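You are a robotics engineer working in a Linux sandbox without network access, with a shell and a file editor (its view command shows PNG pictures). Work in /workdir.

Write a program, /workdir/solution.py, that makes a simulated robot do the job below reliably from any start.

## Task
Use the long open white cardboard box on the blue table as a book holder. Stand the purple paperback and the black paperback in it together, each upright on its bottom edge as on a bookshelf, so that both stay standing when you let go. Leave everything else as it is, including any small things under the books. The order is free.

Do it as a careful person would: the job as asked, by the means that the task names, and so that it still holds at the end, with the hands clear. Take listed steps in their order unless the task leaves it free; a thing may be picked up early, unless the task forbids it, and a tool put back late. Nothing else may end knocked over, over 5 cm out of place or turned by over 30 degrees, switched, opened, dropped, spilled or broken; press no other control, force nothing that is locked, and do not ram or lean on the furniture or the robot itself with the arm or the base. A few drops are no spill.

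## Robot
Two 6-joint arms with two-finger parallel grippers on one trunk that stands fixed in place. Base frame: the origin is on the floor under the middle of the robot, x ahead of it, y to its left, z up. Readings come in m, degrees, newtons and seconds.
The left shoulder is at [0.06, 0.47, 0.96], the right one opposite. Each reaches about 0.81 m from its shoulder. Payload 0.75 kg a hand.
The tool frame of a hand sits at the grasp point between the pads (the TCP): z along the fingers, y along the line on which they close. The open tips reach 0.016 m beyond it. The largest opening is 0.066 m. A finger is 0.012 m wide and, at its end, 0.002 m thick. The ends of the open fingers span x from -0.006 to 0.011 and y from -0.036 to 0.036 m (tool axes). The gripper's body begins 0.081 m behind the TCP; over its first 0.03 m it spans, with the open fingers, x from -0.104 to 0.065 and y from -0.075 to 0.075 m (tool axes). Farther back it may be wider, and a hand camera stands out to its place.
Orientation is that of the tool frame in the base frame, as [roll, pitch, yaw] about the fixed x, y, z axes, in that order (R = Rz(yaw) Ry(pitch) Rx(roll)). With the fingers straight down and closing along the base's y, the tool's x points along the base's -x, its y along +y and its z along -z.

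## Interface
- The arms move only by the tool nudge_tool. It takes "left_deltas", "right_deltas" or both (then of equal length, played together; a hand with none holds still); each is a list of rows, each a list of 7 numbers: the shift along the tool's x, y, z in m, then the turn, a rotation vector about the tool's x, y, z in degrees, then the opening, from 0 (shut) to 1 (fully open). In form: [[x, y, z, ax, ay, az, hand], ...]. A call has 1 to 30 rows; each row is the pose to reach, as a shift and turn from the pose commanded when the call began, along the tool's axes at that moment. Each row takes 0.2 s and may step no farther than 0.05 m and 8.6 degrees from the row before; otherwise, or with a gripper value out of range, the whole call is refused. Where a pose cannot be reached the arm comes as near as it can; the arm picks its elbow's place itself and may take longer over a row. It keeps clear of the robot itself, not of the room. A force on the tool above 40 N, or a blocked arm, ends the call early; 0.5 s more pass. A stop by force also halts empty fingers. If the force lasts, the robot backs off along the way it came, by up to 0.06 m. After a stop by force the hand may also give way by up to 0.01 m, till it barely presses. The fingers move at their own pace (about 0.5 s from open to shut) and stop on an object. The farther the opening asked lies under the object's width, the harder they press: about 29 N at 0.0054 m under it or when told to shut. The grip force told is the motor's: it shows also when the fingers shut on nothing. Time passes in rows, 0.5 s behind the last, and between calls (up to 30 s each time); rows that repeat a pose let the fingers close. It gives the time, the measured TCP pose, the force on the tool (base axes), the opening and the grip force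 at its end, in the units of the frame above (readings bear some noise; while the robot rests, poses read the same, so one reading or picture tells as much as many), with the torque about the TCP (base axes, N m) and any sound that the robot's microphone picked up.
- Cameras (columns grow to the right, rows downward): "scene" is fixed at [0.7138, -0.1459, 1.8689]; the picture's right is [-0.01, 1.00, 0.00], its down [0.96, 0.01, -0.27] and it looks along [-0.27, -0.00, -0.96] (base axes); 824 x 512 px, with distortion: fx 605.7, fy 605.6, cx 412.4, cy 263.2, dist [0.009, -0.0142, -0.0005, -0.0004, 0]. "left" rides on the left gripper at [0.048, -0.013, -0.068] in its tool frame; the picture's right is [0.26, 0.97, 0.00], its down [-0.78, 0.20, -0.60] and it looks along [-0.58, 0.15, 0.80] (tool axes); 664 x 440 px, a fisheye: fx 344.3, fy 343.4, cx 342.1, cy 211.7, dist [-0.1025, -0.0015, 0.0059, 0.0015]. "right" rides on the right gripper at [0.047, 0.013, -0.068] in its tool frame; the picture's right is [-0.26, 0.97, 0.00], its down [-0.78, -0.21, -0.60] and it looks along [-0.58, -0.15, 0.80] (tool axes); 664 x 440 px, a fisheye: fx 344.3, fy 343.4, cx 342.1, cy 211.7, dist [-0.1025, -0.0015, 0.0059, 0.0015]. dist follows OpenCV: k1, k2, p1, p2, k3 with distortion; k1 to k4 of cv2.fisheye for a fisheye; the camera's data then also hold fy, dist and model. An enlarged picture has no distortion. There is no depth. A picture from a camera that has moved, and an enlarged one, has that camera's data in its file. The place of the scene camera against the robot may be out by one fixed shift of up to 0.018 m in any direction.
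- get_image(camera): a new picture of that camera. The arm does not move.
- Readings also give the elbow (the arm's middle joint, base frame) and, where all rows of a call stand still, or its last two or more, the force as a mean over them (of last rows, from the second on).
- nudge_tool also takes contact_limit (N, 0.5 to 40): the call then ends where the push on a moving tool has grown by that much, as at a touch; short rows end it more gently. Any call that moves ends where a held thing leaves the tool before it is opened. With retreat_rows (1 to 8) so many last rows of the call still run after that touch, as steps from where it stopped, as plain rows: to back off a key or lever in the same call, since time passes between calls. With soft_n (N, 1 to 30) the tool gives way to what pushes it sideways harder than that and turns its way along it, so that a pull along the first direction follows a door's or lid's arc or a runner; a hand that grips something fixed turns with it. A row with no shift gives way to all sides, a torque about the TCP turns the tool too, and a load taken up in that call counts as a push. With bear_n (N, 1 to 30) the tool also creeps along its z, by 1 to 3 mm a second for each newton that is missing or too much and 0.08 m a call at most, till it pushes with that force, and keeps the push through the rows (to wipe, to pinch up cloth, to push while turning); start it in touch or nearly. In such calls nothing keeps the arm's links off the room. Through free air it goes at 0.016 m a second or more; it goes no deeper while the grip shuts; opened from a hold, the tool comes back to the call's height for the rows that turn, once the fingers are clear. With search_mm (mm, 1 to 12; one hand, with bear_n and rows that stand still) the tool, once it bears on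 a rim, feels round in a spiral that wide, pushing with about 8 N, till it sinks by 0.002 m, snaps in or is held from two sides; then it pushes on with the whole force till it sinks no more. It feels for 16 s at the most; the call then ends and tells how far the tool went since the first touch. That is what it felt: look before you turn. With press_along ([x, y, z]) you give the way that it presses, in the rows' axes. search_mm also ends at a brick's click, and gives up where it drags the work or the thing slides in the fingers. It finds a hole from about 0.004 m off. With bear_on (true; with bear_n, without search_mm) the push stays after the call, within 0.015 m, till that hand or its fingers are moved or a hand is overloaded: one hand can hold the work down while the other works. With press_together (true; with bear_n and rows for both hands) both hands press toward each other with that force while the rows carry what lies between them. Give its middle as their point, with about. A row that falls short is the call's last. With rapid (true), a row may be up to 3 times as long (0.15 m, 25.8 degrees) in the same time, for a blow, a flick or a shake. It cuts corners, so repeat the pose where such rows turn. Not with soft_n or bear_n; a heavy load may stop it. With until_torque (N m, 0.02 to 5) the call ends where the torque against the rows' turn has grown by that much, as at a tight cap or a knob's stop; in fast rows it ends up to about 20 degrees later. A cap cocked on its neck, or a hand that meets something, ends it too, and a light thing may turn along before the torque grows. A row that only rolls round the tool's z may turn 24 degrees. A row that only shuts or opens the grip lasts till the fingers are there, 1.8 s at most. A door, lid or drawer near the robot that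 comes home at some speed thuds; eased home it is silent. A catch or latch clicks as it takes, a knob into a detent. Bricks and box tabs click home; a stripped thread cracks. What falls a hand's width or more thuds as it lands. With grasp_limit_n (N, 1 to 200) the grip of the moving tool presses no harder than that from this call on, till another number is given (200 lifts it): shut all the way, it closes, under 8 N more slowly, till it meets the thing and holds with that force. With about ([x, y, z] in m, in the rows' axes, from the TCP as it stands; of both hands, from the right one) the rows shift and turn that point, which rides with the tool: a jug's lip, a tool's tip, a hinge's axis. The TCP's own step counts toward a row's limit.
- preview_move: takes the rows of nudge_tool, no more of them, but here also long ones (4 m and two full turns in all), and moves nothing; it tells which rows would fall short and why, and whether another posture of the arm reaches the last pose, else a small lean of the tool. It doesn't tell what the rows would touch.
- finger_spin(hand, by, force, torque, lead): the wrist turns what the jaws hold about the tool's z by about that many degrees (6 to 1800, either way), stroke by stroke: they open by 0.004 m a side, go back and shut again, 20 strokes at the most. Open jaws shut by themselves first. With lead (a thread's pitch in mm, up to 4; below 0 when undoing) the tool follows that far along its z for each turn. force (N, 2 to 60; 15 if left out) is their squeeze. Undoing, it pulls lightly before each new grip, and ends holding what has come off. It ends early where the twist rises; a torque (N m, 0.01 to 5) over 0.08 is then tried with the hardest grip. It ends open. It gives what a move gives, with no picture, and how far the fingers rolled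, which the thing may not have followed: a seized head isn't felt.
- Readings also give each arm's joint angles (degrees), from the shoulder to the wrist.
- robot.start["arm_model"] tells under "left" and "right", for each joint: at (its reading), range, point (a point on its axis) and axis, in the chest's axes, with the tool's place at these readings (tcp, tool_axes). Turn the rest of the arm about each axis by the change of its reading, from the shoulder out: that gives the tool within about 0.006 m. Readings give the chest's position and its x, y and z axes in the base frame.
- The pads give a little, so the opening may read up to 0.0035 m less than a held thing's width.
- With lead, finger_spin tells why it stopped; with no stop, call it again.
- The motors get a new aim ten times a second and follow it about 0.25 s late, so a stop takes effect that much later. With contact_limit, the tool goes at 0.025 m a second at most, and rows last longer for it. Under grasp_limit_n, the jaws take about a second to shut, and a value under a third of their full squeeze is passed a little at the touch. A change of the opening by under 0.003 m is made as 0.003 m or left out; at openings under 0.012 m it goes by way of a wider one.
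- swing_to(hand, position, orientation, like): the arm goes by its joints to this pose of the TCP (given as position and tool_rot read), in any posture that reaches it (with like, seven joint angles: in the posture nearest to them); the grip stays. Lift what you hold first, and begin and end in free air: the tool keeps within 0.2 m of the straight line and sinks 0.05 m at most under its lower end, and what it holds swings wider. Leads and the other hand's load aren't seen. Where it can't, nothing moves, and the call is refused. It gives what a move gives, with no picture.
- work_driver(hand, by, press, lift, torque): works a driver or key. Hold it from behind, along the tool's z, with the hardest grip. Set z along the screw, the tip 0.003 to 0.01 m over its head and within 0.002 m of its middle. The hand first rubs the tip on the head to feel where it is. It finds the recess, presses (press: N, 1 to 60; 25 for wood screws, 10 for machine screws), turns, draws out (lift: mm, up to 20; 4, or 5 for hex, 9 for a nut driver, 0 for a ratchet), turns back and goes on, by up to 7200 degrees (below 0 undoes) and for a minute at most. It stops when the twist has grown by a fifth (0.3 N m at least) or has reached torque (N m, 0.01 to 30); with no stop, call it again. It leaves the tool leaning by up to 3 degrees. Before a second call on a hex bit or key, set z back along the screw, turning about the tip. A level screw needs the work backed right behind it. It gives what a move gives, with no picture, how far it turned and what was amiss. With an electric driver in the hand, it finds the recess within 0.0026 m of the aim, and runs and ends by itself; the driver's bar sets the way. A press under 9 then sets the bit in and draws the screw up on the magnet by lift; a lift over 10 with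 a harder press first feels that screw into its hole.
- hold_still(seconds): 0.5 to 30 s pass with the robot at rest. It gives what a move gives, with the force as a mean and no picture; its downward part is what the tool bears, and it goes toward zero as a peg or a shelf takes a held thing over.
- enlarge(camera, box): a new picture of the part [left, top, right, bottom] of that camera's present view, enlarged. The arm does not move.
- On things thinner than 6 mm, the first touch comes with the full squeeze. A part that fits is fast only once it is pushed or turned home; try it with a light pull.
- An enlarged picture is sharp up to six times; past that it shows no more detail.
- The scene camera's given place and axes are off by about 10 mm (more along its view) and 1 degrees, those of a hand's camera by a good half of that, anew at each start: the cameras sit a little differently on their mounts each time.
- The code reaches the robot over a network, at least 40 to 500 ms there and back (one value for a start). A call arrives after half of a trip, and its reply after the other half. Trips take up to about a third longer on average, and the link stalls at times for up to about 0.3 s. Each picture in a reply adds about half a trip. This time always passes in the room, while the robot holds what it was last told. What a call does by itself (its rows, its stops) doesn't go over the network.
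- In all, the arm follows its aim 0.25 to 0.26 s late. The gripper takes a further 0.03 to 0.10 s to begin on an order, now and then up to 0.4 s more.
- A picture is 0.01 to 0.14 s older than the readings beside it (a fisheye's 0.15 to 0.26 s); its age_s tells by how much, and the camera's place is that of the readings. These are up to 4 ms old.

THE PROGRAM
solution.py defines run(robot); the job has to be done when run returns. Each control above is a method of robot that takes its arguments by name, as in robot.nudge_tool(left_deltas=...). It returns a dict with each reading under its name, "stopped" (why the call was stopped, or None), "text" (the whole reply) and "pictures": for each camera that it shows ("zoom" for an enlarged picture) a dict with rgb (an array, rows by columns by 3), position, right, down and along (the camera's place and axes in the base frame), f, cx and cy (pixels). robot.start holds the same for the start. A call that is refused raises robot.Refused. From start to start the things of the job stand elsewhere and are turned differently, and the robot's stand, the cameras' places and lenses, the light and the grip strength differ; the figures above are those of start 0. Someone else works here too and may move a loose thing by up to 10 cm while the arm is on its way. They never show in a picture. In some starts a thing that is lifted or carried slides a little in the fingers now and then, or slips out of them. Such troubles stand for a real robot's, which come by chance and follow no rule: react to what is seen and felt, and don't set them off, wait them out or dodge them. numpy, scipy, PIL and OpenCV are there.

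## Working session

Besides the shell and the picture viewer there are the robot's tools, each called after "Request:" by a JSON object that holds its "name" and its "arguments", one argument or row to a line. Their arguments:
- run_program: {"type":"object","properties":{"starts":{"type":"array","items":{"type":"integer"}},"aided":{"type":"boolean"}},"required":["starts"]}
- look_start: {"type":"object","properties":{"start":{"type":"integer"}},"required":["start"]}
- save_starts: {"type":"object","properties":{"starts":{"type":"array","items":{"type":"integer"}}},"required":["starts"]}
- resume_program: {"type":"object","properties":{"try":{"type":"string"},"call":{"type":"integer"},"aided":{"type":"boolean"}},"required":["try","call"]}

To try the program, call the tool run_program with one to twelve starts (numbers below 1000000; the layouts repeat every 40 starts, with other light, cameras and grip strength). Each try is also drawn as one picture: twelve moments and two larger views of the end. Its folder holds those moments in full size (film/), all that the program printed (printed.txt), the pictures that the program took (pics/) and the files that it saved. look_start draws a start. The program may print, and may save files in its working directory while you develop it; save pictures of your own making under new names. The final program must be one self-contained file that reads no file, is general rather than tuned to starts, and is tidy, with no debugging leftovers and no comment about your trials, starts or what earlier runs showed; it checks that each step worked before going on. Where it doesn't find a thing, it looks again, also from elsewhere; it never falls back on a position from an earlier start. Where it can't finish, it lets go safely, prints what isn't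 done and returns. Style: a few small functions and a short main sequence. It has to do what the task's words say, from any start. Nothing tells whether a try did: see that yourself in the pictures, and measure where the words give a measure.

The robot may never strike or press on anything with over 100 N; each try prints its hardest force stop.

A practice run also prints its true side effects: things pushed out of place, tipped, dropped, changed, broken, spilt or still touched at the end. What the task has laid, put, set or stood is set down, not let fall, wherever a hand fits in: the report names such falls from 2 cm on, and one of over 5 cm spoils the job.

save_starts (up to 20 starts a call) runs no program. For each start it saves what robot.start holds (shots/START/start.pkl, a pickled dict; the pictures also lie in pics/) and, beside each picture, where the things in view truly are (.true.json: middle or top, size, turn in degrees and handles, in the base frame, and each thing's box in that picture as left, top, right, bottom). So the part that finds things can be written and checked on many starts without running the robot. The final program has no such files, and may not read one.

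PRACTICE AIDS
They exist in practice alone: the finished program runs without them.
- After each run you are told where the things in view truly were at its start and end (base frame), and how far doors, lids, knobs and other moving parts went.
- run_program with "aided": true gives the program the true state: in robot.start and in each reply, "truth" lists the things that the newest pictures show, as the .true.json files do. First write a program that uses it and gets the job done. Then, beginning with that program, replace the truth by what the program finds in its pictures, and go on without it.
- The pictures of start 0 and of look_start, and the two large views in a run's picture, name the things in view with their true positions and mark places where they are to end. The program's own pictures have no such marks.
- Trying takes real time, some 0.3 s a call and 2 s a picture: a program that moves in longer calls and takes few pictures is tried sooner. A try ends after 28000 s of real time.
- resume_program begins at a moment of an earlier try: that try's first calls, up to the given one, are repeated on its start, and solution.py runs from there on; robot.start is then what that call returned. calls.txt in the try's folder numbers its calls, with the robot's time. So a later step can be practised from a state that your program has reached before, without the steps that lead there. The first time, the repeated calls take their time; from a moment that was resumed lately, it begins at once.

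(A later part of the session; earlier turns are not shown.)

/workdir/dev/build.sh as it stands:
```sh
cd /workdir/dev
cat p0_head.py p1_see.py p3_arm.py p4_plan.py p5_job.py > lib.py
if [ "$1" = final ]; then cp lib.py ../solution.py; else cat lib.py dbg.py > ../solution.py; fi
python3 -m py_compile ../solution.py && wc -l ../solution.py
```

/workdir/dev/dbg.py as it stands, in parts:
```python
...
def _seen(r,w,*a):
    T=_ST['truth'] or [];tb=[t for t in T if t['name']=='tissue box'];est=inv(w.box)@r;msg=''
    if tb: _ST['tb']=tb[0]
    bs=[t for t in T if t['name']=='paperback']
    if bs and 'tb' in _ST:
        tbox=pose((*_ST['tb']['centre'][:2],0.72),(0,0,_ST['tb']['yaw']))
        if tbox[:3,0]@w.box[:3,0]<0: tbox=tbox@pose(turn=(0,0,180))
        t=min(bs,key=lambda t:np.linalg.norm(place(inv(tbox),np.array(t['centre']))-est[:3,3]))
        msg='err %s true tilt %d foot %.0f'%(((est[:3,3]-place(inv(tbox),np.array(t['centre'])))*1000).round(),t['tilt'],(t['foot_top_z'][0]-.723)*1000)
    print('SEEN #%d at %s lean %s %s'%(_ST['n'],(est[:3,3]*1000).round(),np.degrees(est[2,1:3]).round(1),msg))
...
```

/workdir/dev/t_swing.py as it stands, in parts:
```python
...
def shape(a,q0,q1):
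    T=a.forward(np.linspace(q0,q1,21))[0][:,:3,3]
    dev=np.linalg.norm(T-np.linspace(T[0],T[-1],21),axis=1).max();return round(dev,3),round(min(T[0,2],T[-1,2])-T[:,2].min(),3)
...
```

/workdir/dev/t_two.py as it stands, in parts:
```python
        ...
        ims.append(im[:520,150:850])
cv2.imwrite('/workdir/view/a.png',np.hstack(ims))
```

Request:
{"name": "run_program", "arguments": {
  "starts": [107,108,109,110,111,113,114,117,118,195,156,123]
}}

```text
start 107: the program ran to its end; ended at 338 s after 232 calls; force stops 0; side effects: none; picture: runs/031_start107/film.png
truly, at the start (base frame, m): paperback middle [0.551, -0.188, 0.799], turned 88.0 degrees; tissue box middle [0.517, 0.136, 0.756], turned 171.0 degrees; paperback middle [0.55, 0.307, 0.799], turned 88.0 degrees; power bank middle [0.55, 0.3, 0.746], turned -180.0 degrees; wallet middle [0.55, 0.3, 0.729], turned -180.0 degrees; back left wheel middle [0.728, 0.249, 0.754], turned to -0.0 degrees (shut 0.0, open 360.0)
truly, at the end (base frame, m): paperback middle [0.543, 0.153, 0.812], turned 81.0 degrees; tissue box middle [0.517, 0.136, 0.756], turned 171.0 degrees; paperback middle [0.499, 0.112, 0.812], turned 81.0 degrees
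truly, parts that move: back left wheel turns from 0 (shut) to 360 (open) degrees: -0 at the start, -0 to -0 on the way, -0 at the end; back left castor turns from 0 (shut) to 360 (open) degrees: 2.2 at the start, 2.2 to 2.2 on the way, 2.2 at the end; back right wheel turns from 0 (shut) to 360 (open) degrees: 0 at the start, 0 to 0 on the way, 0 at the end; back right castor turns from 0 (shut) to 360 (open) degrees: -2.2 at the start, -2.2 to -2.2 on the way, -2.2 at the end; lid inner wheel turns from 0 (shut) to 360 (open) degrees: 0 at the start, 0 to 0 on the way, 0 at the end; lid inner castor turns from 0 (shut) to 360 (open) degrees: 1.9 at the start, 1.9 to 1.9 on the way, 1.9 at the end
Trouble: the left hand's camera does not show the purple book where it should be.
The purple book stands in the box.
The black book stands in the box.

start 108: the program ran to its end; ended at 217 s after 160 calls; force stops 0; side effects: none; picture: runs/031_start108/film.png
truly, at the start (base frame, m): paperback middle [0.501, -0.288, 0.799], turned 88.0 degrees; tissue box middle [0.53, -0.136, 0.756], turned 149.0 degrees; paperback middle [0.5, 0.207, 0.799], turned 88.0 degrees; soap box middle [0.5, 0.2, 0.771], turned 180.0 degrees; power bank middle [0.5, 0.2, 0.746], turned -180.0 degrees; wallet middle [0.5, 0.2, 0.729], turned 180.0 degrees; soap box middle [0.5, -0.3, 0.771], turned 180.0 degrees; soap box middle [0.5, -0.3, 0.737], turned 180.0 degrees; back left wheel middle [0.678, 0.149, 0.754], turned to -0.0 degrees (shut 0.0, open 360.0); back left castor middle [0.698, 0.139, 0.754], turned to 2.2 degrees (shut 0.0, open 360.0)
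truly, at the end (base frame, m): paperback middle [0.541, -0.169, 0.812], turned -122.0 degrees; tissue box middle [0.53, -0.135, 0.756], turned 149.0 degrees; paperback middle [0.539, -0.105, 0.812], turned 60.0 degrees
truly, parts that move: back left wheel turns from 0 (shut) to 360 (open) degrees: -0 at the start, -0 to -0 on the way, -0 at the end; back left castor turns from 0 (shut) to 360 (open) degrees: 2.2 at the start, 2.2 to 2.2 on the way, 2.2 at the end; back right wheel turns from 0 (shut) to 360 (open) degrees: 0 at the start, 0 to 0 on the way, 0 at the end; back right castor turns from 0 (shut) to 360 (open) degrees: -2.2 at the start, -2.2 to -2.2 on the way, -2.2 at the end; lid inner wheel turns from 0 (shut) to 360 (open) degrees: 0 at the start, 0 to 0 on the way, 0 at the end; lid inner castor turns from 0 (shut) to 360 (open) degrees: 1.9 at the start, 1.9 to 1.9 on the way, 1.9 at the end
The purple book stands in the box.
The black book stands in the box.

start 109: the program ran to its end; ended at 308 s after 186 calls; force stops 0; side effects: none; picture: runs/031_start109/film.png
truly, at the start (base frame, m): paperback middle [0.551, -0.288, 0.799], turned 88.0 degrees; tissue box middle [0.542, -0.131, 0.756], turned 11.0 degrees; paperback middle [0.55, 0.207, 0.799], turned 88.0 degrees; soap box middle [0.55, 0.2, 0.771], turned -180.0 degrees; power bank middle [0.55, 0.2, 0.746], turned -180.0 degrees; wallet middle [0.55, 0.2, 0.729], turned -180.0 degrees; soap box middle [0.55, -0.3, 0.737], turned -180.0 degrees
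truly, at the end (base frame, m): paperback middle [0.547, -0.113, 0.812], turned -80.0 degrees; tissue box middle [0.542, -0.131, 0.756], turned 11.0 degrees; paperback middle [0.579, -0.155, 0.812], turned -81.0 degrees
truly, parts that move: lid inner wheel turns from 0 (shut) to 360 (open) degrees: 0 at the start, 0 to 0 on the way, 0 at the end; lid inner castor turns from 0 (shut) to 360 (open) degrees: 1.9 at the start, 1.9 to 1.9 on the way, 1.9 at the end; lid outer wheel turns from 0 (shut) to 360 (open) degrees: -0 at the start, -0 to -0 on the way, -0 at the end; back right wheel turns from 0 (shut) to 360 (open) degrees: 0 at the start, 0 to 0 on the way, 0 at the end; back right castor turns from 0 (shut) to 360 (open) degrees: -2.2 at the start, -2.2 to -2.2 on the way, -2.2 at the end; back left wheel turns from 0 (shut) to 360 (open) degrees: -0 at the start, -0 to -0 on the way, -0 at the end; back left castor turns from 0 (shut) to 360 (open) degrees: 2.2 at the start, 2.2 to 2.2 on the way, 2.2 at the end
The purple book stands in the box.
The black book stands in the box.

start 110: the program ran to its end; ended at 270 s after 184 calls; force stops 0; side effects: none; picture: runs/031_start110/film.png
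truly, at the start (base frame, m): paperback middle [0.501, -0.238, 0.799], turned 88.0 degrees; tissue box middle [0.45, -0.015, 0.756], turned -29.0 degrees; paperback middle [0.5, 0.257, 0.799], turned 88.0 degrees; soap box middle [0.5, 0.25, 0.771], turned -180.0 degrees; power bank middle [0.5, 0.25, 0.746], turned -180.0 degrees; wallet middle [0.5, 0.25, 0.729], turned -180.0 degrees; soap box middle [0.5, -0.25, 0.771], turned -180.0 degrees; back left wheel middle [0.678, 0.199, 0.754], turned to -0.0 degrees (shut 0.0, open 360.0); soap box middle [0.5, -0.25, 0.737], turned -180.0 degrees; back left castor middle [0.698, 0.189, 0.754], turned to 2.2 degrees (shut 0.0, open 360.0)
truly, at the end (base frame, m): paperback middle [0.479, -0.011, 0.812], turned 60.0 degrees; tissue box middle [0.45, -0.015, 0.756], turned -29.0 degrees; paperback middle [0.421, -0.043, 0.812], turned 61.0 degrees
truly, parts that move: back left wheel turns from 0 (shut) to 360 (open) degrees: -0 at the start, -0 to -0 on the way, -0 at the end; back left castor turns from 0 (shut) to 360 (open) degrees: 2.2 at the start, 2.2 to 2.2 on the way, 2.2 at the end; back right wheel turns from 0 (shut) to 360 (open) degrees: 0 at the start, 0 to 0 on the way, 0 at the end; back right castor turns from 0 (shut) to 360 (open) degrees: -2.2 at the start, -2.2 to -2.2 on the way, -2.2 at the end; lid inner wheel turns from 0 (shut) to 360 (open) degrees: 0 at the start, 0 to 0 on the way, 0 at the end; lid inner castor turns from 0 (shut) to 360 (open) degrees: 1.9 at the start, 1.9 to 1.9 on the way, 1.9 at the end
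The purple book stands in the box.
The black book stands in the box.

start 111: the program ran to its end; ended at 250 s after 157 calls; force stops 0; side effects: none; picture: runs/031_start111/film.png
truly, at the start (base frame, m): paperback middle [0.601, -0.288, 0.799], turned 88.0 degrees; tissue box middle [0.509, -0.062, 0.756], turned -76.0 degrees; paperback middle [0.6, 0.207, 0.799], turned 88.0 degrees; soap box middle [0.6, 0.2, 0.771], turned 180.0 degrees; power bank middle [0.6, 0.2, 0.746], turned -180.0 degrees; soap box middle [0.6, -0.3, 0.771], turned 180.0 degrees; wallet middle [0.6, 0.2, 0.729], turned 180.0 degrees; soap box middle [0.6, -0.3, 0.737], turned 180.0 degrees; back left wheel middle [0.778, 0.149, 0.754], turned to -0.0 degrees (shut 0.0, open 360.0)
truly, at the end (base frame, m): paperback middle [0.488, -0.085, 0.812], turned 13.0 degrees; tissue box middle [0.509, -0.062, 0.756], turned -76.0 degrees; paperback middle [0.528, -0.042, 0.812], turned 13.0 degrees
truly, parts that move: back left wheel turns from 0 (shut) to 360 (open) degrees: -0 at the start, -0 to -0 on the way, -0 at the end; lid inner wheel turns from 0 (shut) to 360 (open) degrees: 0 at the start, 0 to 0 on the way, 0 at the end; lid inner castor turns from 0 (shut) to 360 (open) degrees: 1.9 at the start, 1.9 to 1.9 on the way, 1.9 at the end; back right wheel turns from 0 (shut) to 360 (open) degrees: 0 at the start, 0 to 0 on the way, 0 at the end; back right castor turns from 0 (shut) to 360 (open) degrees: -2.2 at the start, -2.2 to -2.2 on the way, -2.2 at the end; back left castor turns from 0 (shut) to 360 (open) degrees: 2.2 at the start, 2.2 to 2.2 on the way, 2.2 at the end
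The purple book stands in the box.
The black book stands in the box.

start 113: the program ran to its end; ended at 374 s after 214 calls; force stops 0; side effects: none; picture: runs/031_start113/film.png
truly, at the start (base frame, m): paperback middle [0.551, -0.188, 0.799], turned 88.0 degrees; tissue box middle [0.493, 0.071, 0.756], turned -10.0 degrees; paperback middle [0.55, 0.307, 0.799], turned 88.0 degrees; power bank middle [0.55, 0.3, 0.746], turned -180.0 degrees; wallet middle [0.55, 0.3, 0.729], turned 180.0 degrees; back left wheel middle [0.728, 0.249, 0.754], turned to -0.0 degrees (shut 0.0, open 360.0)
truly, at the end (base frame, m): paperback middle [0.526, 0.07, 0.812], turned 76.0 degrees; tissue box middle [0.493, 0.069, 0.756], turned -11.0 degrees; paperback middle [0.497, 0.027, 0.812], turned 78.0 degrees
truly, parts that move: back left wheel turns from 0 (shut) to 360 (open) degrees: -0 at the start, -0 to -0 on the way, -0 at the end; back left castor turns from 0 (shut) to 360 (open) degrees: 2.2 at the start, 2.2 to 2.2 on the way, 2.2 at the end; back right wheel turns from 0 (shut) to 360 (open) degrees: 0 at the start, 0 to 0 on the way, 0 at the end; back right castor turns from 0 (shut) to 360 (open) degrees: -2.2 at the start, -2.2 to -2.2 on the way, -2.2 at the end
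Trouble: the box is not where it was.
The purple book stands in the box.
The black book stands in the box.

start 114: the program ran to its end; ended at 262 s after 183 calls; force stops 0; side effects: none; picture: runs/031_start114/film.png
truly, at the start (base frame, m): paperback middle [0.551, -0.288, 0.799], turned 88.0 degrees; tissue box middle [0.582, -0.016, 0.756], turned -124.0 degrees; paperback middle [0.55, 0.207, 0.799], turned 88.0 degrees; power bank middle [0.55, 0.2, 0.746], turned -180.0 degrees; wallet middle [0.55, 0.2, 0.729], turned 180.0 degrees
truly, at the end (base frame, m): paperback middle [0.616, -0.009, 0.812], turned -35.0 degrees; tissue box middle [0.582, -0.016, 0.756], turned -124.0 degrees; paperback middle [0.56, -0.002, 0.812], turned -35.0 degrees
truly, parts that move: back right wheel turns from 0 (shut) to 360 (open) degrees: 0 at the start, 0 to 0 on the way, 0 at the end; back right castor turns from 0 (shut) to 360 (open) degrees: -2.2 at the start, -2.2 to -2.2 on the way, -2.2 at the end; lid inner wheel turns from 0 (shut) to 360 (open) degrees: 0 at the start, 0 to 0 on the way, 0 at the end; lid inner castor turns from 0 (shut) to 360 (open) degrees: 1.9 at the start, 1.9 to 1.9 on the way, 1.9 at the end; back left wheel turns from 0 (shut) to 360 (open) degrees: -0 at the start, -0 to -0 on the way, -0 at the end; back left castor turns from 0 (shut) to 360 (open) degrees: 2.2 at the start, 2.2 to 2.2 on the way, 2.2 at the end; grey lint roller roll turns from 0 (shut) to 360 (open) degrees: -0.7 at the start, -0.7 to -0.7 on the way, -0.7 at the end
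The purple book stands in the box.
The black book stands in the box.

start 117: the program ran to its end; ended at 284 s after 173 calls; force stops 0; side effects: none; picture: runs/031_start117/film.png
truly, at the start (base frame, m): paperback middle [0.551, -0.238, 0.799], turned 88.0 degrees; tissue box middle [0.51, 0.021, 0.756], turned 65.0 degrees; paperback middle [0.55, 0.257, 0.799], turned 88.0 degrees
truly, at the end (base frame, m): paperback middle [0.498, 0.019, 0.812], turned -25.0 degrees; tissue box middle [0.51, 0.021, 0.756], turned 65.0 degrees; paperback middle [0.548, 0.024, 0.812], turned -26.0 degrees
truly, parts that move: lid inner wheel turns from 0 (shut) to 360 (open) degrees: 0 at the start, 0 to 0 on the way, 0 at the end; lid inner castor turns from 0 (shut) to 360 (open) degrees: 1.9 at the start, 1.9 to 1.9 on the way, 1.9 at the end; back right wheel turns from 0 (shut) to 360 (open) degrees: 0 at the start, 0 to 0 on the way, 0 at the end; back right castor turns from 0 (shut) to 360 (open) degrees: -2.2 at the start, -2.2 to -2.2 on the way, -2.2 at the end; lid outer wheel turns from 0 (shut) to 360 (open) degrees: -0 at the start, -0 to -0 on the way, -0 at the end; back left wheel turns from 0 (shut) to 360 (open) degrees: -0 at the start, -0 to -0 on the way, -0 at the end; back left castor turns from 0 (shut) to 360 (open) degrees: 2.2 at the start, 2.2 to 2.2 on the way, 2.2 at the end
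The purple book stands in the box.
The black book stands in the box.

start 118: the program ran to its end; ended at 273 s after 199 calls; force stops 0; side effects: none; picture: runs/031_start118/film.png
truly, at the start (base frame, m): paperback middle [0.501, -0.188, 0.799], turned 88.0 degrees; tissue box middle [0.44, -0.016, 0.756], turned -161.0 degrees; paperback middle [0.5, 0.307, 0.799], turned 88.0 degrees; soap box middle [0.5, -0.2, 0.737], turned 180.0 degrees; soap box middle [0.5, 0.3, 0.771], turned 180.0 degrees; power bank middle [0.5, 0.3, 0.746], turned -180.0 degrees; wallet middle [0.5, 0.3, 0.729], turned 180.0 degrees
truly, at the end (base frame, m): paperback middle [0.42, 0.009, 0.812], turned -71.0 degrees; tissue box middle [0.44, -0.016, 0.756], turned -161.0 degrees; paperback middle [0.465, -0.027, 0.812], turned -72.0 degrees
truly, parts that move: back left wheel turns from 0 (shut) to 360 (open) degrees: -0 at the start, -0 to -0 on the way, -0 at the end; back left castor turns from 0 (shut) to 360 (open) degrees: 2.2 at the start, 2.2 to 2.2 on the way, 2.2 at the end; back right wheel turns from 0 (shut) to 360 (open) degrees: 0 at the start, 0 to 0 on the way, 0 at the end; back right castor turns from 0 (shut) to 360 (open) degrees: -2.2 at the start, -2.2 to -2.2 on the way, -2.2 at the end; lid inner wheel turns from 0 (shut) to 360 (open) degrees: 0 at the start, 0 to 0 on the way, 0 at the end; lid inner castor turns from 0 (shut) to 360 (open) degrees: 1.9 at the start, 1.9 to 1.9 on the way, 1.9 at the end
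The purple book stands in the box.
The black book stands in the box.

start 195: the program ran to its end; ended at 327 s after 246 calls; force stops 0; side effects: none; picture: runs/031_start195/film.png
truly, at the start (base frame, m): paperback middle [0.551, -0.288, 0.799], turned 88.0 degrees; tissue box middle [0.519, -0.074, 0.756], turned -132.0 degrees; paperback middle [0.55, 0.207, 0.799], turned 88.0 degrees; power bank middle [0.55, 0.2, 0.746], turned -180.0 degrees; wallet middle [0.55, 0.2, 0.729], turned 180.0 degrees
truly, at the end (base frame, m): paperback middle [0.555, -0.082, 0.812], turned -44.0 degrees; tissue box middle [0.519, -0.074, 0.756], turned -132.0 degrees; paperback middle [0.501, -0.078, 0.812], turned -43.0 degrees
truly, parts that move: back left wheel turns from 0 (shut) to 360 (open) degrees: -0 at the start, -0 to -0 on the way, -0 at the end; back right wheel turns from 0 (shut) to 360 (open) degrees: 0 at the start, 0 to 0 on the way, 0 at the end; back right castor turns from 0 (shut) to 360 (open) degrees: -2.2 at the start, -2.2 to -2.2 on the way, -2.2 at the end; lid inner wheel turns from 0 (shut) to 360 (open) degrees: 0 at the start, 0 to 0 on the way, 0 at the end; lid inner castor turns from 0 (shut) to 360 (open) degrees: 1.9 at the start, 1.9 to 1.9 on the way, 1.9 at the end; back left castor turns from 0 (shut) to 360 (open) degrees: 2.2 at the start, 2.2 to 2.2 on the way, 2.2 at the end
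The purple book stands in the box.
The black book stands in the box.

start 156: the program ran to its end; ended at 333 s after 191 calls; force stops 0; side effects: none; picture: runs/031_start156/film.png
truly, at the start (base frame, m): paperback middle [0.502, -0.239, 0.802], turned 0.0 degrees; tissue box middle [0.466, -0.078, 0.756], turned 55.0 degrees; paperback middle [0.5, 0.257, 0.799], turned 88.0 degrees; soap box middle [0.5, 0.25, 0.771], turned 180.0 degrees; power bank middle [0.5, 0.25, 0.746], turned -180.0 degrees; wallet middle [0.5, 0.25, 0.729], turned 180.0 degrees; soap box middle [0.5, -0.25, 0.771], turned -180.0 degrees; soap box middle [0.5, -0.25, 0.737], turned -180.0 degrees; back left wheel middle [0.678, 0.199, 0.754], turned to -0.0 degrees (shut 0.0, open 360.0)
truly, at the end (base frame, m): paperback middle [0.495, -0.072, 0.812], turned -32.0 degrees; tissue box middle [0.466, -0.078, 0.756], turned 55.0 degrees; paperback middle [0.437, -0.057, 0.812], turned -33.0 degrees
truly, parts that move: back left wheel turns from 0 (shut) to 360 (open) degrees: -0 at the start, -0 to -0 on the way, -0 at the end; back left castor turns from 0 (shut) to 360 (open) degrees: 2.2 at the start, 2.2 to 2.2 on the way, 2.2 at the end; back right wheel turns from 0 (shut) to 360 (open) degrees: 0 at the start, 0 to 0 on the way, 0 at the end; back right castor turns from 0 (shut) to 360 (open) degrees: -2.2 at the start, -2.2 to -2.2 on the way, -2.2 at the end; lid inner wheel turns from 0 (shut) to 360 (open) degrees: 0 at the start, 0 to 0 on the way, 0 at the end; lid inner castor turns from 0 (shut) to 360 (open) degrees: 1.9 at the start, 1.9 to 1.9 on the way, 1.9 at the end
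The purple book stands in the box.
The black book stands in the box.

start 123: the program ran to its end; ended at 289 s after 214 calls; force stops 0; side effects: none; picture: runs/031_start123/film.png
truly, at the start (base frame, m): paperback middle [0.551, -0.188, 0.799], turned 88.0 degrees; tissue box middle [0.562, 0.077, 0.756], turned -115.0 degrees; paperback middle [0.55, 0.307, 0.799], turned 88.0 degrees; power bank middle [0.55, 0.3, 0.746], turned -180.0 degrees; wallet middle [0.55, 0.3, 0.729], turned 180.0 degrees
truly, at the end (base frame, m): paperback middle [0.53, 0.059, 0.812], turned -25.0 degrees; tissue box middle [0.562, 0.077, 0.756], turned -115.0 degrees; paperback middle [0.589, 0.066, 0.812], turned -25.0 degrees
truly, parts that move: back right wheel turns from 0 (shut) to 360 (open) degrees: 0 at the start, 0 to 0 on the way, 0 at the end; back right castor turns from 0 (shut) to 360 (open) degrees: -2.2 at the start, -2.2 to -2.2 on the way, -2.2 at the end; lid inner wheel turns from 0 (shut) to 360 (open) degrees: 0 at the start, 0 to 0 on the way, 0 at the end; lid inner castor turns from 0 (shut) to 360 (open) degrees: 1.9 at the start, 1.9 to 1.9 on the way, 1.9 at the end; back left wheel turns from 0 (shut) to 360 (open) degrees: -0 at the start, -0 to -0 on the way, -0 at the end; back left castor turns from 0 (shut) to 360 (open) degrees: 2.2 at the start, 2.2 to 2.2 on the way, 2.2 at the end
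The purple book stands in the box.
The black book stands in the box.
```

```bash
cd /workdir/dev; ls ../runs/031_start113 ../runs/031_start113/film | head -40; python3 - <<'E'
import numpy as np,cv2,glob
E={107:((.543,.153,81),(.517,.136,171),(.499,.112,81)),108:((.541,-.169,-122),(.53,-.135,149),(.539,-.105,60)),109:((.547,-.113,-80),(.542,-.131,11),(.579,-.155,-81)),
110:((.479,-.011,60),(.45,-.015,-29),(.421,-.043,61)),111:((.488,-.085,13),(.509,-.062,-76),(.528,-.042,13)),113:((.526,.07,76),(.493,.069,-11),(.497,.027,78)),
114:((.616,-.009,-35),(.582,-.016,-124),(.56,-.002,-35)),117:((.498,.019,-25),(.51,.021,65),(.548,.024,-26)),118:((.42,.009,-71),(.44,-.016,-161),(.465,-.027,-72)),
195:((.555,-.082,-44),(.519,-.074,-132),(.501,-.078,-43)),156:((.495,-.072,-32),(.466,-.078,55),(.437,-.057,-33)),123:((.53,.059,-25),(.562,.077,-115),(.589,.066,-25))}
for k,(a,b,c) in E.items():
    t=np.radians(b[2]);R=np.array([[np.cos(t),np.sin(t)],[-np.sin(t),np.cos(t)]])
    print(k,[( (R@(np.array(p[:2])-b[:2])*1000).round().tolist(),(p[2]-b[2])%180-90) for p in (a,c)])
ims=[]
for k in E:
    im=cv2.imread('/workdir/runs/031_start%d/film.png'%k);h=im.shape[0]
    f=sorted(glob.glob('/workdir/runs/031_start%d/film/*'%k))[-1]
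    im=cv2.resize(cv2.imread(f),(400,250));cv2.putText(im,str(k),(5,245),0,0.8,(0,255,255),2);ims.append(im)
print(f)
cv2.imwrite('/workdir/view/a.png',np.vstack([np.hstack(ims[i:i+3]) for i in range(0,12,3)]))
E
```

```text
../runs/031_start113:
calls.txt
film
film.png
pics
printed.txt
solution.py

../runs/031_start113/film:
00_0s.png
01_11s.png
02_35s.png
03_62s.png
04_86s.png
05_108s.png
06_144s.png
07_181s.png
08_225s.png
09_265s.png
10_327s.png
11_374s.png
107 [([-23.0, -21.0], 0), ([14.0, 27.0], 0)]
108 [([-27.0, 23.0], -1), ([8.0, -30.0], 1)]
109 [([8.0, 17.0], -1), ([32.0, -31.0], -2)]
110 [([23.0, 18.0], -1), ([-12.0, -39.0], 0)]
111 [([17.0, -26.0], -1), ([-15.0, 23.0], -1)]
113 [([32.0, 7.0], -3), ([12.0, -40.0], -1)]
114 [([-25.0, 24.0], -1), ([1.0, -26.0], -1)]
117 [([-7.0, 10.0], 0), ([19.0, -33.0], -1)]
118 [([11.0, -30.0], 0), ([-20.0, 19.0], -1)]
195 [([-18.0, 32.0], -2), ([15.0, -11.0], -1)]
156 [([22.0, -20.0], 3), ([1.0, 36.0], 2)]
123 [([30.0, -21.0], 0), ([-1.0, 29.0], 0)]
/workdir/runs/031_start123/film/11_289s.png
```

View /workdir/view/a.png

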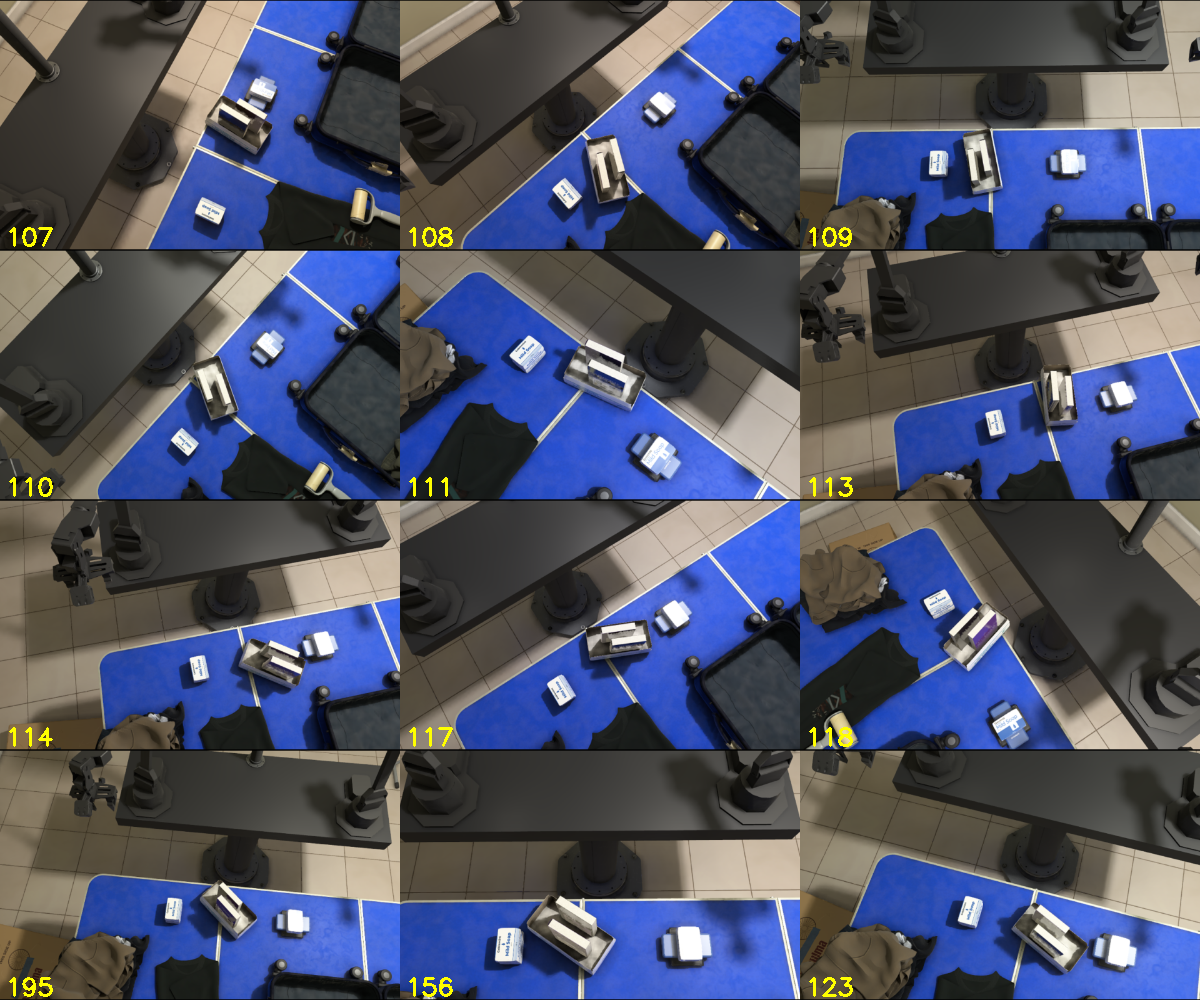

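```bash
cd /workdir/runs/031_start113; ls pics | grep png | tr '\n' ' ' | cut -c1-1500; echo; grep -n -E "enlarge" calls.txt | cut -c1-60 | tr '\n' ';' | cut -c1-1200; python3 - <<'E'
import cv2,glob,numpy as np
fs=[f for f in sorted(glob.glob('pics/*.png')) if 'zoom' in f]
print(len(fs));sel=fs[-20:]
ims=[]
for f in sel:
    im=cv2.imread(f);h,w=im.shape[:2];s=280/max(h,w);im=cv2.resize(im,None,fx=s,fy=s,interpolation=cv2.INTER_AREA);c=np.zeros((280,280,3),np.uint8);c[:im.shape[0],:im.shape[1]]=im[:280,:280];cv2.putText(c,f[5:8],(3,20),0,0.7,(0,255,255),2);ims.append(c)
while len(ims)%5: ims.append(ims[0]*0)
cv2.imwrite('/workdir/view/a.png',np.vstack([np.hstack(ims[i:i+5]) for i in range(0,len(ims),5)]))
E
```

```text
000_left.png 000_right.png 000_scene.png 003_left.png 006_right.png 007_scene.png 008_scene.png 009_scene.png 010_scene.png 016_right.png 022_right.png 026_right.png 030_right.png 042_left.png 051_left.png 055_left.png 059_left.png 074_scene.png 078_zoom.png 079_right.png 092_zoom.png 096_scene.png 100_zoom.png 102_right.png 113_right.png 114_zoom.png 117_right.png 118_zoom.png 122_right.png 123_zoom.png 126_right.png 127_zoom.png 131_right.png 132_zoom.png 135_right.png 136_zoom.png 141_right.png 142_zoom.png 148_right.png 149_zoom.png 159_scene.png 160_zoom.png 161_scene.png 168_left.png 174_left.png 177_left.png 181_left.png 184_left.png 188_scene.png 189_zoom.png 193_zoom.png 194_right.png 202_right.png 203_zoom.png 207_right.png 208_zoom.png 212_right.png 213_zoom.png 215_right.png 216_zoom.png 220_right.png 221_zoom.png 225_right.png 226_zoom.png 231_right.png 232_zoom.png 237_right.png 238_zoom.png 247_scene.png 248_zoom.png 

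63:63 108.7 s enlarge;75:75 129.6 s enlarge;82:82 143.9 s enlarge;93:93 160.9 s enlarge;97:97 167.1 s enlarge;101:101 173.8 s enlarge;104:104 182.0 s enlarge;109:109 187.9 s enlarge;112:112 191.6 s enlarge;117:117 206.0 s enlarge;123:123 218.1 s enlarge;133:133 235.2 s enlarge;160:160 279.4 s enlarge;164:164 284.8 s enlarge;173:173 298.4 s enlarge;178:178 305.4 s enlarge;182:182 312.4 s enlarge;185:185 320.8 s enlarge;190:190 327.0 s enlarge;194:194 332.1 s enlarge;199:199 346.6 s enlarge;205:205 358.7 s enlarge;214:214 373.6 s enlarge;
23
```

View /workdir/view/a.png

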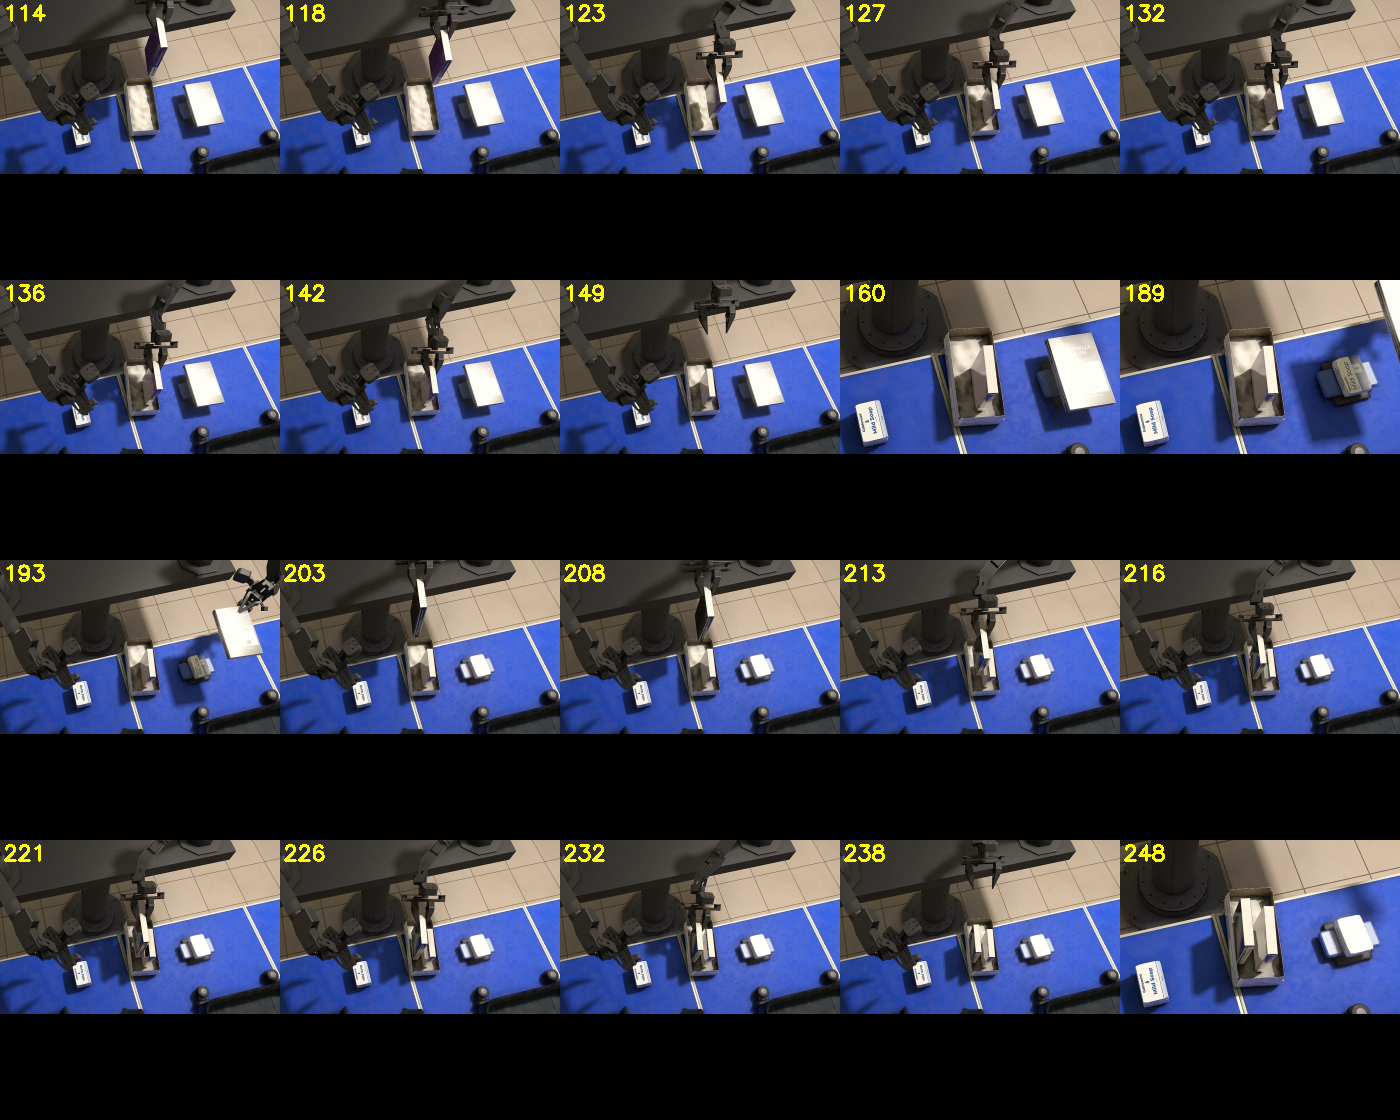

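```bash
cd /workdir/dev; cp ../solution.py final_031.py; sh build.sh
```

```text
1319 ../solution.py
```

Request:
{"name": "run_program", "arguments": {
  "starts": [113,117,110,195],
  "aided": true
}}

```text
start 113: the program ran to its end; ended at 337 s after 195 calls; force stops 0; side effects: none; picture: runs/032_start113/film.png
truly, at the start (base frame, m): paperback middle [0.551, -0.188, 0.799], turned 88.0 degrees; tissue box middle [0.493, 0.071, 0.756], turned -10.0 degrees; paperback middle [0.55, 0.307, 0.799], turned 88.0 degrees; power bank middle [0.55, 0.3, 0.746], turned -180.0 degrees; wallet middle [0.55, 0.3, 0.729], turned 180.0 degrees; back left wheel middle [0.728, 0.249, 0.754], turned to -0.0 degrees (shut 0.0, open 360.0)
truly, at the end (base frame, m): paperback middle [0.52, 0.075, 0.812], turned 78.0 degrees; tissue box middle [0.493, 0.071, 0.756], turned -10.0 degrees; paperback middle [0.485, 0.035, 0.812], turned 79.0 degrees
truly, parts that move: back left wheel turns from 0 (shut) to 360 (open) degrees: -0 at the start, -0 to -0 on the way, -0 at the end; back left castor turns from 0 (shut) to 360 (open) degrees: 2.2 at the start, 2.2 to 2.2 on the way, 2.2 at the end; back right wheel turns from 0 (shut) to 360 (open) degrees: 0 at the start, 0 to 0 on the way, 0 at the end; back right castor turns from 0 (shut) to 360 (open) degrees: -2.2 at the start, -2.2 to -2.2 on the way, -2.2 at the end
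The purple book stands in the box. The black book stands in the box.

start 117: the program ran to its end; ended at 288 s after 181 calls; force stops 0; side effects: none; picture: runs/032_start117/film.png
truly, at the start (base frame, m): paperback middle [0.551, -0.238, 0.799], turned 88.0 degrees; tissue box middle [0.51, 0.021, 0.756], turned 65.0 degrees; paperback middle [0.55, 0.257, 0.799], turned 88.0 degrees
truly, at the end (base frame, m): paperback middle [0.499, 0.021, 0.812], turned -26.0 degrees; tissue box middle [0.51, 0.021, 0.756], turned 65.0 degrees; paperback middle [0.548, 0.027, 0.812], turned -25.0 degrees
truly, parts that move: lid inner wheel turns from 0 (shut) to 360 (open) degrees: 0 at the start, 0 to 0 on the way, 0 at the end; lid inner castor turns from 0 (shut) to 360 (open) degrees: 1.9 at the start, 1.9 to 1.9 on the way, 1.9 at the end; back right wheel turns from 0 (shut) to 360 (open) degrees: 0 at the start, 0 to 0 on the way, 0 at the end; back right castor turns from 0 (shut) to 360 (open) degrees: -2.2 at the start, -2.2 to -2.2 on the way, -2.2 at the end; lid outer wheel turns from 0 (shut) to 360 (open) degrees: -0 at the start, -0 to -0 on the way, -0 at the end; back left wheel turns from 0 (shut) to 360 (open) degrees: -0 at the start, -0 to -0 on the way, -0 at the end; back left castor turns from 0 (shut) to 360 (open) degrees: 2.2 at the start, 2.2 to 2.2 on the way, 2.2 at the end
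The purple book stands in the box. The black book stands in the box.

start 110: the program ran to its end; ended at 270 s after 182 calls; force stops 0; side effects: none; picture: runs/032_start110/film.png
truly, at the start (base frame, m): paperback middle [0.501, -0.238, 0.799], turned 88.0 degrees; tissue box middle [0.45, -0.015, 0.756], turned -29.0 degrees; paperback middle [0.5, 0.257, 0.799], turned 88.0 degrees; soap box middle [0.5, 0.25, 0.771], turned -180.0 degrees; power bank middle [0.5, 0.25, 0.746], turned -180.0 degrees; wallet middle [0.5, 0.25, 0.729], turned -180.0 degrees; soap box middle [0.5, -0.25, 0.771], turned -180.0 degrees; back left wheel middle [0.678, 0.199, 0.754], turned to -0.0 degrees (shut 0.0, open 360.0); soap box middle [0.5, -0.25, 0.737], turned -180.0 degrees; back left castor middle [0.698, 0.189, 0.754], turned to 2.2 degrees (shut 0.0, open 360.0)
truly, at the end (base frame, m): paperback middle [0.48, -0.01, 0.812], turned 60.0 degrees; tissue box middle [0.45, -0.015, 0.756], turned -29.0 degrees; paperback middle [0.423, -0.042, 0.812], turned 59.0 degrees
truly, parts that move: back left wheel turns from 0 (shut) to 360 (open) degrees: -0 at the start, -0 to -0 on the way, -0 at the end; back left castor turns from 0 (shut) to 360 (open) degrees: 2.2 at the start, 2.2 to 2.2 on the way, 2.2 at the end; back right wheel turns from 0 (shut) to 360 (open) degrees: 0 at the start, 0 to 0 on the way, 0 at the end; back right castor turns from 0 (shut) to 360 (open) degrees: -2.2 at the start, -2.2 to -2.2 on the way, -2.2 at the end; lid inner wheel turns from 0 (shut) to 360 (open) degrees: 0 at the start, 0 to 0 on the way, 0 at the end; lid inner castor turns from 0 (shut) to 360 (open) degrees: 1.9 at the start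, 1.9 to 1.9 on the way, 1.9 at the end
refused after 140
The purple book stands in the box. The black book stands in the box.

start 195: the program ran to its end; ended at 313 s after 234 calls; force stops 0; side effects: none; picture: runs/032_start195/film.png
truly, at the start (base frame, m): paperback middle [0.551, -0.288, 0.799], turned 88.0 degrees; tissue box middle [0.519, -0.074, 0.756], turned -132.0 degrees; paperback middle [0.55, 0.207, 0.799], turned 88.0 degrees; power bank middle [0.55, 0.2, 0.746], turned -180.0 degrees; wallet middle [0.55, 0.2, 0.729], turned 180.0 degrees
truly, at the end (base frame, m): paperback middle [0.557, -0.085, 0.812], turned -45.0 degrees; tissue box middle [0.519, -0.074, 0.756], turned -132.0 degrees; paperback middle [0.51, -0.087, 0.812], turned -45.0 degrees
truly, parts that move: back left wheel turns from 0 (shut) to 360 (open) degrees: -0 at the start, -0 to -0 on the way, -0 at the end; back right wheel turns from 0 (shut) to 360 (open) degrees: 0 at the start, 0 to 0 on the way, 0 at the end; back right castor turns from 0 (shut) to 360 (open) degrees: -2.2 at the start, -2.2 to -2.2 on the way, -2.2 at the end; lid inner wheel turns from 0 (shut) to 360 (open) degrees: 0 at the start, 0 to 0 on the way, 0 at the end; lid inner castor turns from 0 (shut) to 360 (open) degrees: 1.9 at the start, 1.9 to 1.9 on the way, 1.9 at the end; back left castor turns from 0 (shut) to 360 (open) degrees: 2.2 at the start, 2.2 to 2.2 on the way, 2.2 at the end
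refused after 51
refused after 189
The purple book stands in the box. The black book stands in the box.
```

```bash
cd /workdir/dev; cp final_031.py ../solution.py; for s in 113 117 110 195; do echo == $s; grep -E "PLAN|SEEN|TROUBLE|lower<|set_fingers<let_go<stand" ../runs/032_start$s/trace.txt | sed -E 's/^ *#([0-9]+) t[0-9]+ (.) (lower|set_fingers)[^ ]* p(\[[^]]*\]).*/   \3 \4/; s/  */ /g; s/true tilt//; s/\[ /[/g' | grep -v -E "foot [12][0-9][0-9]$" | cut -c1-100; done
```

```text
== 113
PLAN purple right 60 left 60 [0.018 0.025 1. ] 1.11
PLAN purple left 60 left 60 [0.018 0.025 1. ] 0.31
 lower [0.48 0.107 0.942]
SEEN #87 at [16. 17. 158.] lean [-0.3 -0.2] err [2. -1. 8.]  1 foot 57
SEEN #92 at [14. 31. 155.] lean [1.9 2.4] err [-2. 3. 8.]  0 foot 55
SEEN #95 at [24. 18. 157.] lean [-1.9 -2.5] err [3. -1. 7.]  3 foot 56
 lower [0.488 0.11 0.904]
 lower [0.489 0.108 0.886]
 lower [0.49 0.108 0.886]
SEEN #100 at [25. 14. 102.] lean [-1.5 -2.6] err [1. 1. 8.]  4 foot 0
 set_fingers [0.489 0.109 0.882]
 set_fingers [0.421 0.124 0.905]
SEEN #106 at [31. 6. 100.] lean [0.3 -0.7] err [5. -2. 8.]  0 foot 0
PLAN black left 60 left 60 [-0.004 -0.029 1. ] 0.28
PLAN black left 60 left 60 [-0.004 -0.029 1. ] 0.28
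 lower [0.449 0.056 0.938]
SEEN #170 at [1. -37. 157.] lean [-0.8 -0.3] err [4. -2. 9.]  2 foot 54
SEEN #175 at [-14. -25. 149.] lean [1.1 1.3] err [-2. 0. 8.]  1 foot 49
 lower [0.447 0.06 0.913]
 lower [0.448 0.059 0.883]
 lower [0.448 0.059 0.883]
SEEN #180 at [-2. -36. 103.] lean [-0.6 -0.7] err [3. -1. 9.]  2 foot 0
 set_fingers [0.447 0.059 0.879]
 set_fingers [0.379 0.072 0.904]
SEEN #186 at [2. -37. 102.] lean [1. 0.4] err [3. -1. 10.]  0 foot 0
== 117
PLAN black left 60 right 60 [0.018 -0.025 1. ] 1.13
PLAN black right 60 right 60 [0.018 -0.025 1. ] 0.24
 lower [0.527 -0.003 0.982]
SEEN #94 at [23. -26. 178.] lean [1.4 0. ] err [4. 3. -10.]  1 foot 95
 lower [0.527 -0.003 0.944]
 lower [0.527 -0.003 0.897]
 lower [0.528 -0.002 0.886]
 lower [0.528 -0.002 0.886]
SEEN #100 at [23. -30. 83.] lean [0.1 1.3] err [2. 1. -9.]  0 foot 0
 set_fingers [0.528 -0.001 0.886]
 set_fingers [0.496 -0.065 0.899]
SEEN #106 at [25. -31. 82.] lean [-0.7 1.3] err [4. 0. -10.]  0 foot 0
PLAN purple right 60 right 60 [-0.01 0.019 1. ] 0.28
PLAN purple right 60 right 60 [-0.01 0.019 1. ] 0.22
 lower [0.478 -0.005 0.973]
SEEN #161 at [-3. 16. 179.] lean [0.9 0.2] err [2. 2. -1.]  1 foot 87
 lower [0.479 -0.004 0.928]
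 lower [0.48 -0.005 0.885]
 lower [0.48 -0.005 0.885]
SEEN #166 at [-4. 11. 92.] lean [-0.2 1.3] err [1. 0. 0.]  1 foot 0
 set_fingers [0.481 -0.004 0.886]
 set_fingers [0.449 -0.067 0.9 ]
SEEN #172 at [-2. 11. 91.] lean [0.1 0.4] err [3. 1. -1.]  0 foot 0
== 110
PLAN purple right 60 left 60 [0.018 0.025 1. ] 1.15
PLAN purple left 60 left 60 [0.018 0.025 1. ] 0.28
 lower [0.456 0.012 0.959]
SEEN #85 at [22. 25. 170.] lean [-1.7 -0.9] err [-0. 2. 4.]  1 foot 73
 lower [0.457 0.012 0.913]
 lower [0.456 0.009 0.885]
 lower [0.456 0.009 0.885]
SEEN #90 at [24. 22. 96.] lean [-0.9 -0.7] err [0. 2. 4.]  0 foot 0
 set_fingers [0.456 0.009 0.885]
 set_fingers [0.4 0.047 0.903]
SEEN #96 at [21. 20. 95.] lean [-1.2 -0.6] err [-3. 1. 3.]  0 foot 0
PLAN black left 60 left 60 [-0.014 -0.029 1. ] 0.31
PLAN black left 60 left 60 [-0.014 -0.029 1. ] 0.28
 lower [0.396 -0.017 0.957]
SEEN #161 at [-10. -31. 165.] lean [-0.7 -0.4] err [1. 2. 5.]  0 foot 68
 lower [0.396 -0.018 0.911]
 lower [0.396 -0.02 0.889]
 lower [0.396 -0.02 0.889]
SEEN #166 at [-15. -32. 92.] lean [0.5 0.5] err [-5. 3. 0.]  0 foot 0
 set_fingers [0.396 -0.02 0.889]
 set_fingers [0.339 0.021 0.907]
SEEN #172 at [-10. -34. 96.] lean [-0. 0.3] err [1. 3. 4.]  0 foot 0
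== 195
PLAN purple right 75 right 75 [0.018 -0.025 1. ] 0.38
PLAN purple right 75 right 75 [0.018 -0.025 1. ] 0.35
 lower [0.512 -0.081 0.925]
SEEN #84 at [13. -31. 140.] lean [-4.7 1.3] err [0. -1. -1.]  5 foot 44
SEEN #88 at [17. -30. 141.] lean [0.3 0.7] err [0. -0. -1.]  1 foot 50
 lower [0.508 -0.081 0.876]
 lower [0.509 -0.08 0.873]
SEEN #92 at [17. -35. 91.] lean [-0.1 1. ] err [0. -1. -1.]  1 foot 0
 set_fingers [0.508 -0.081 0.869]
 set_fingers [0.46 -0.138 0.884]
SEEN #98 at [18. -36. 90.] lean [0.2 -0.5] err [1. -1. -2.]  0 foot 0
PLAN black left 60 right 75 [-0.017 0.014 1. ] 1.23
PLAN black right 75 right 75 [-0.017 0.014 1. ] 0.42
 lower [0.458 -0.08 0.967]
SEEN #212 at [-17. 10. 179.] lean [-0.2 0.8] err [-0. -1. 3.]  2 foot 84
 lower [0.458 -0.079 0.924]
 lower [0.459 -0.078 0.883]
 lower [0.458 -0.078 0.882]
SEEN #217 at [-14. 2. 95.] lean [0.3 1.9] err [0. -1. 3.]  3 foot 0
 set_fingers [0.458 -0.079 0.879]
 set_fingers [0.408 -0.133 0.898]
SEEN #223 at [-14. -3. 93.] lean [-0. -0.6] err [2. -1. 1.]  0 foot 0
```

```bash
cd /workdir; cmp solution.py runs/031_start113/solution.py && echo identical; ls runs | grep -E "start(120|121|125|126|127|132|135|137|141|145|146|159)$"
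```

```text
identical
```

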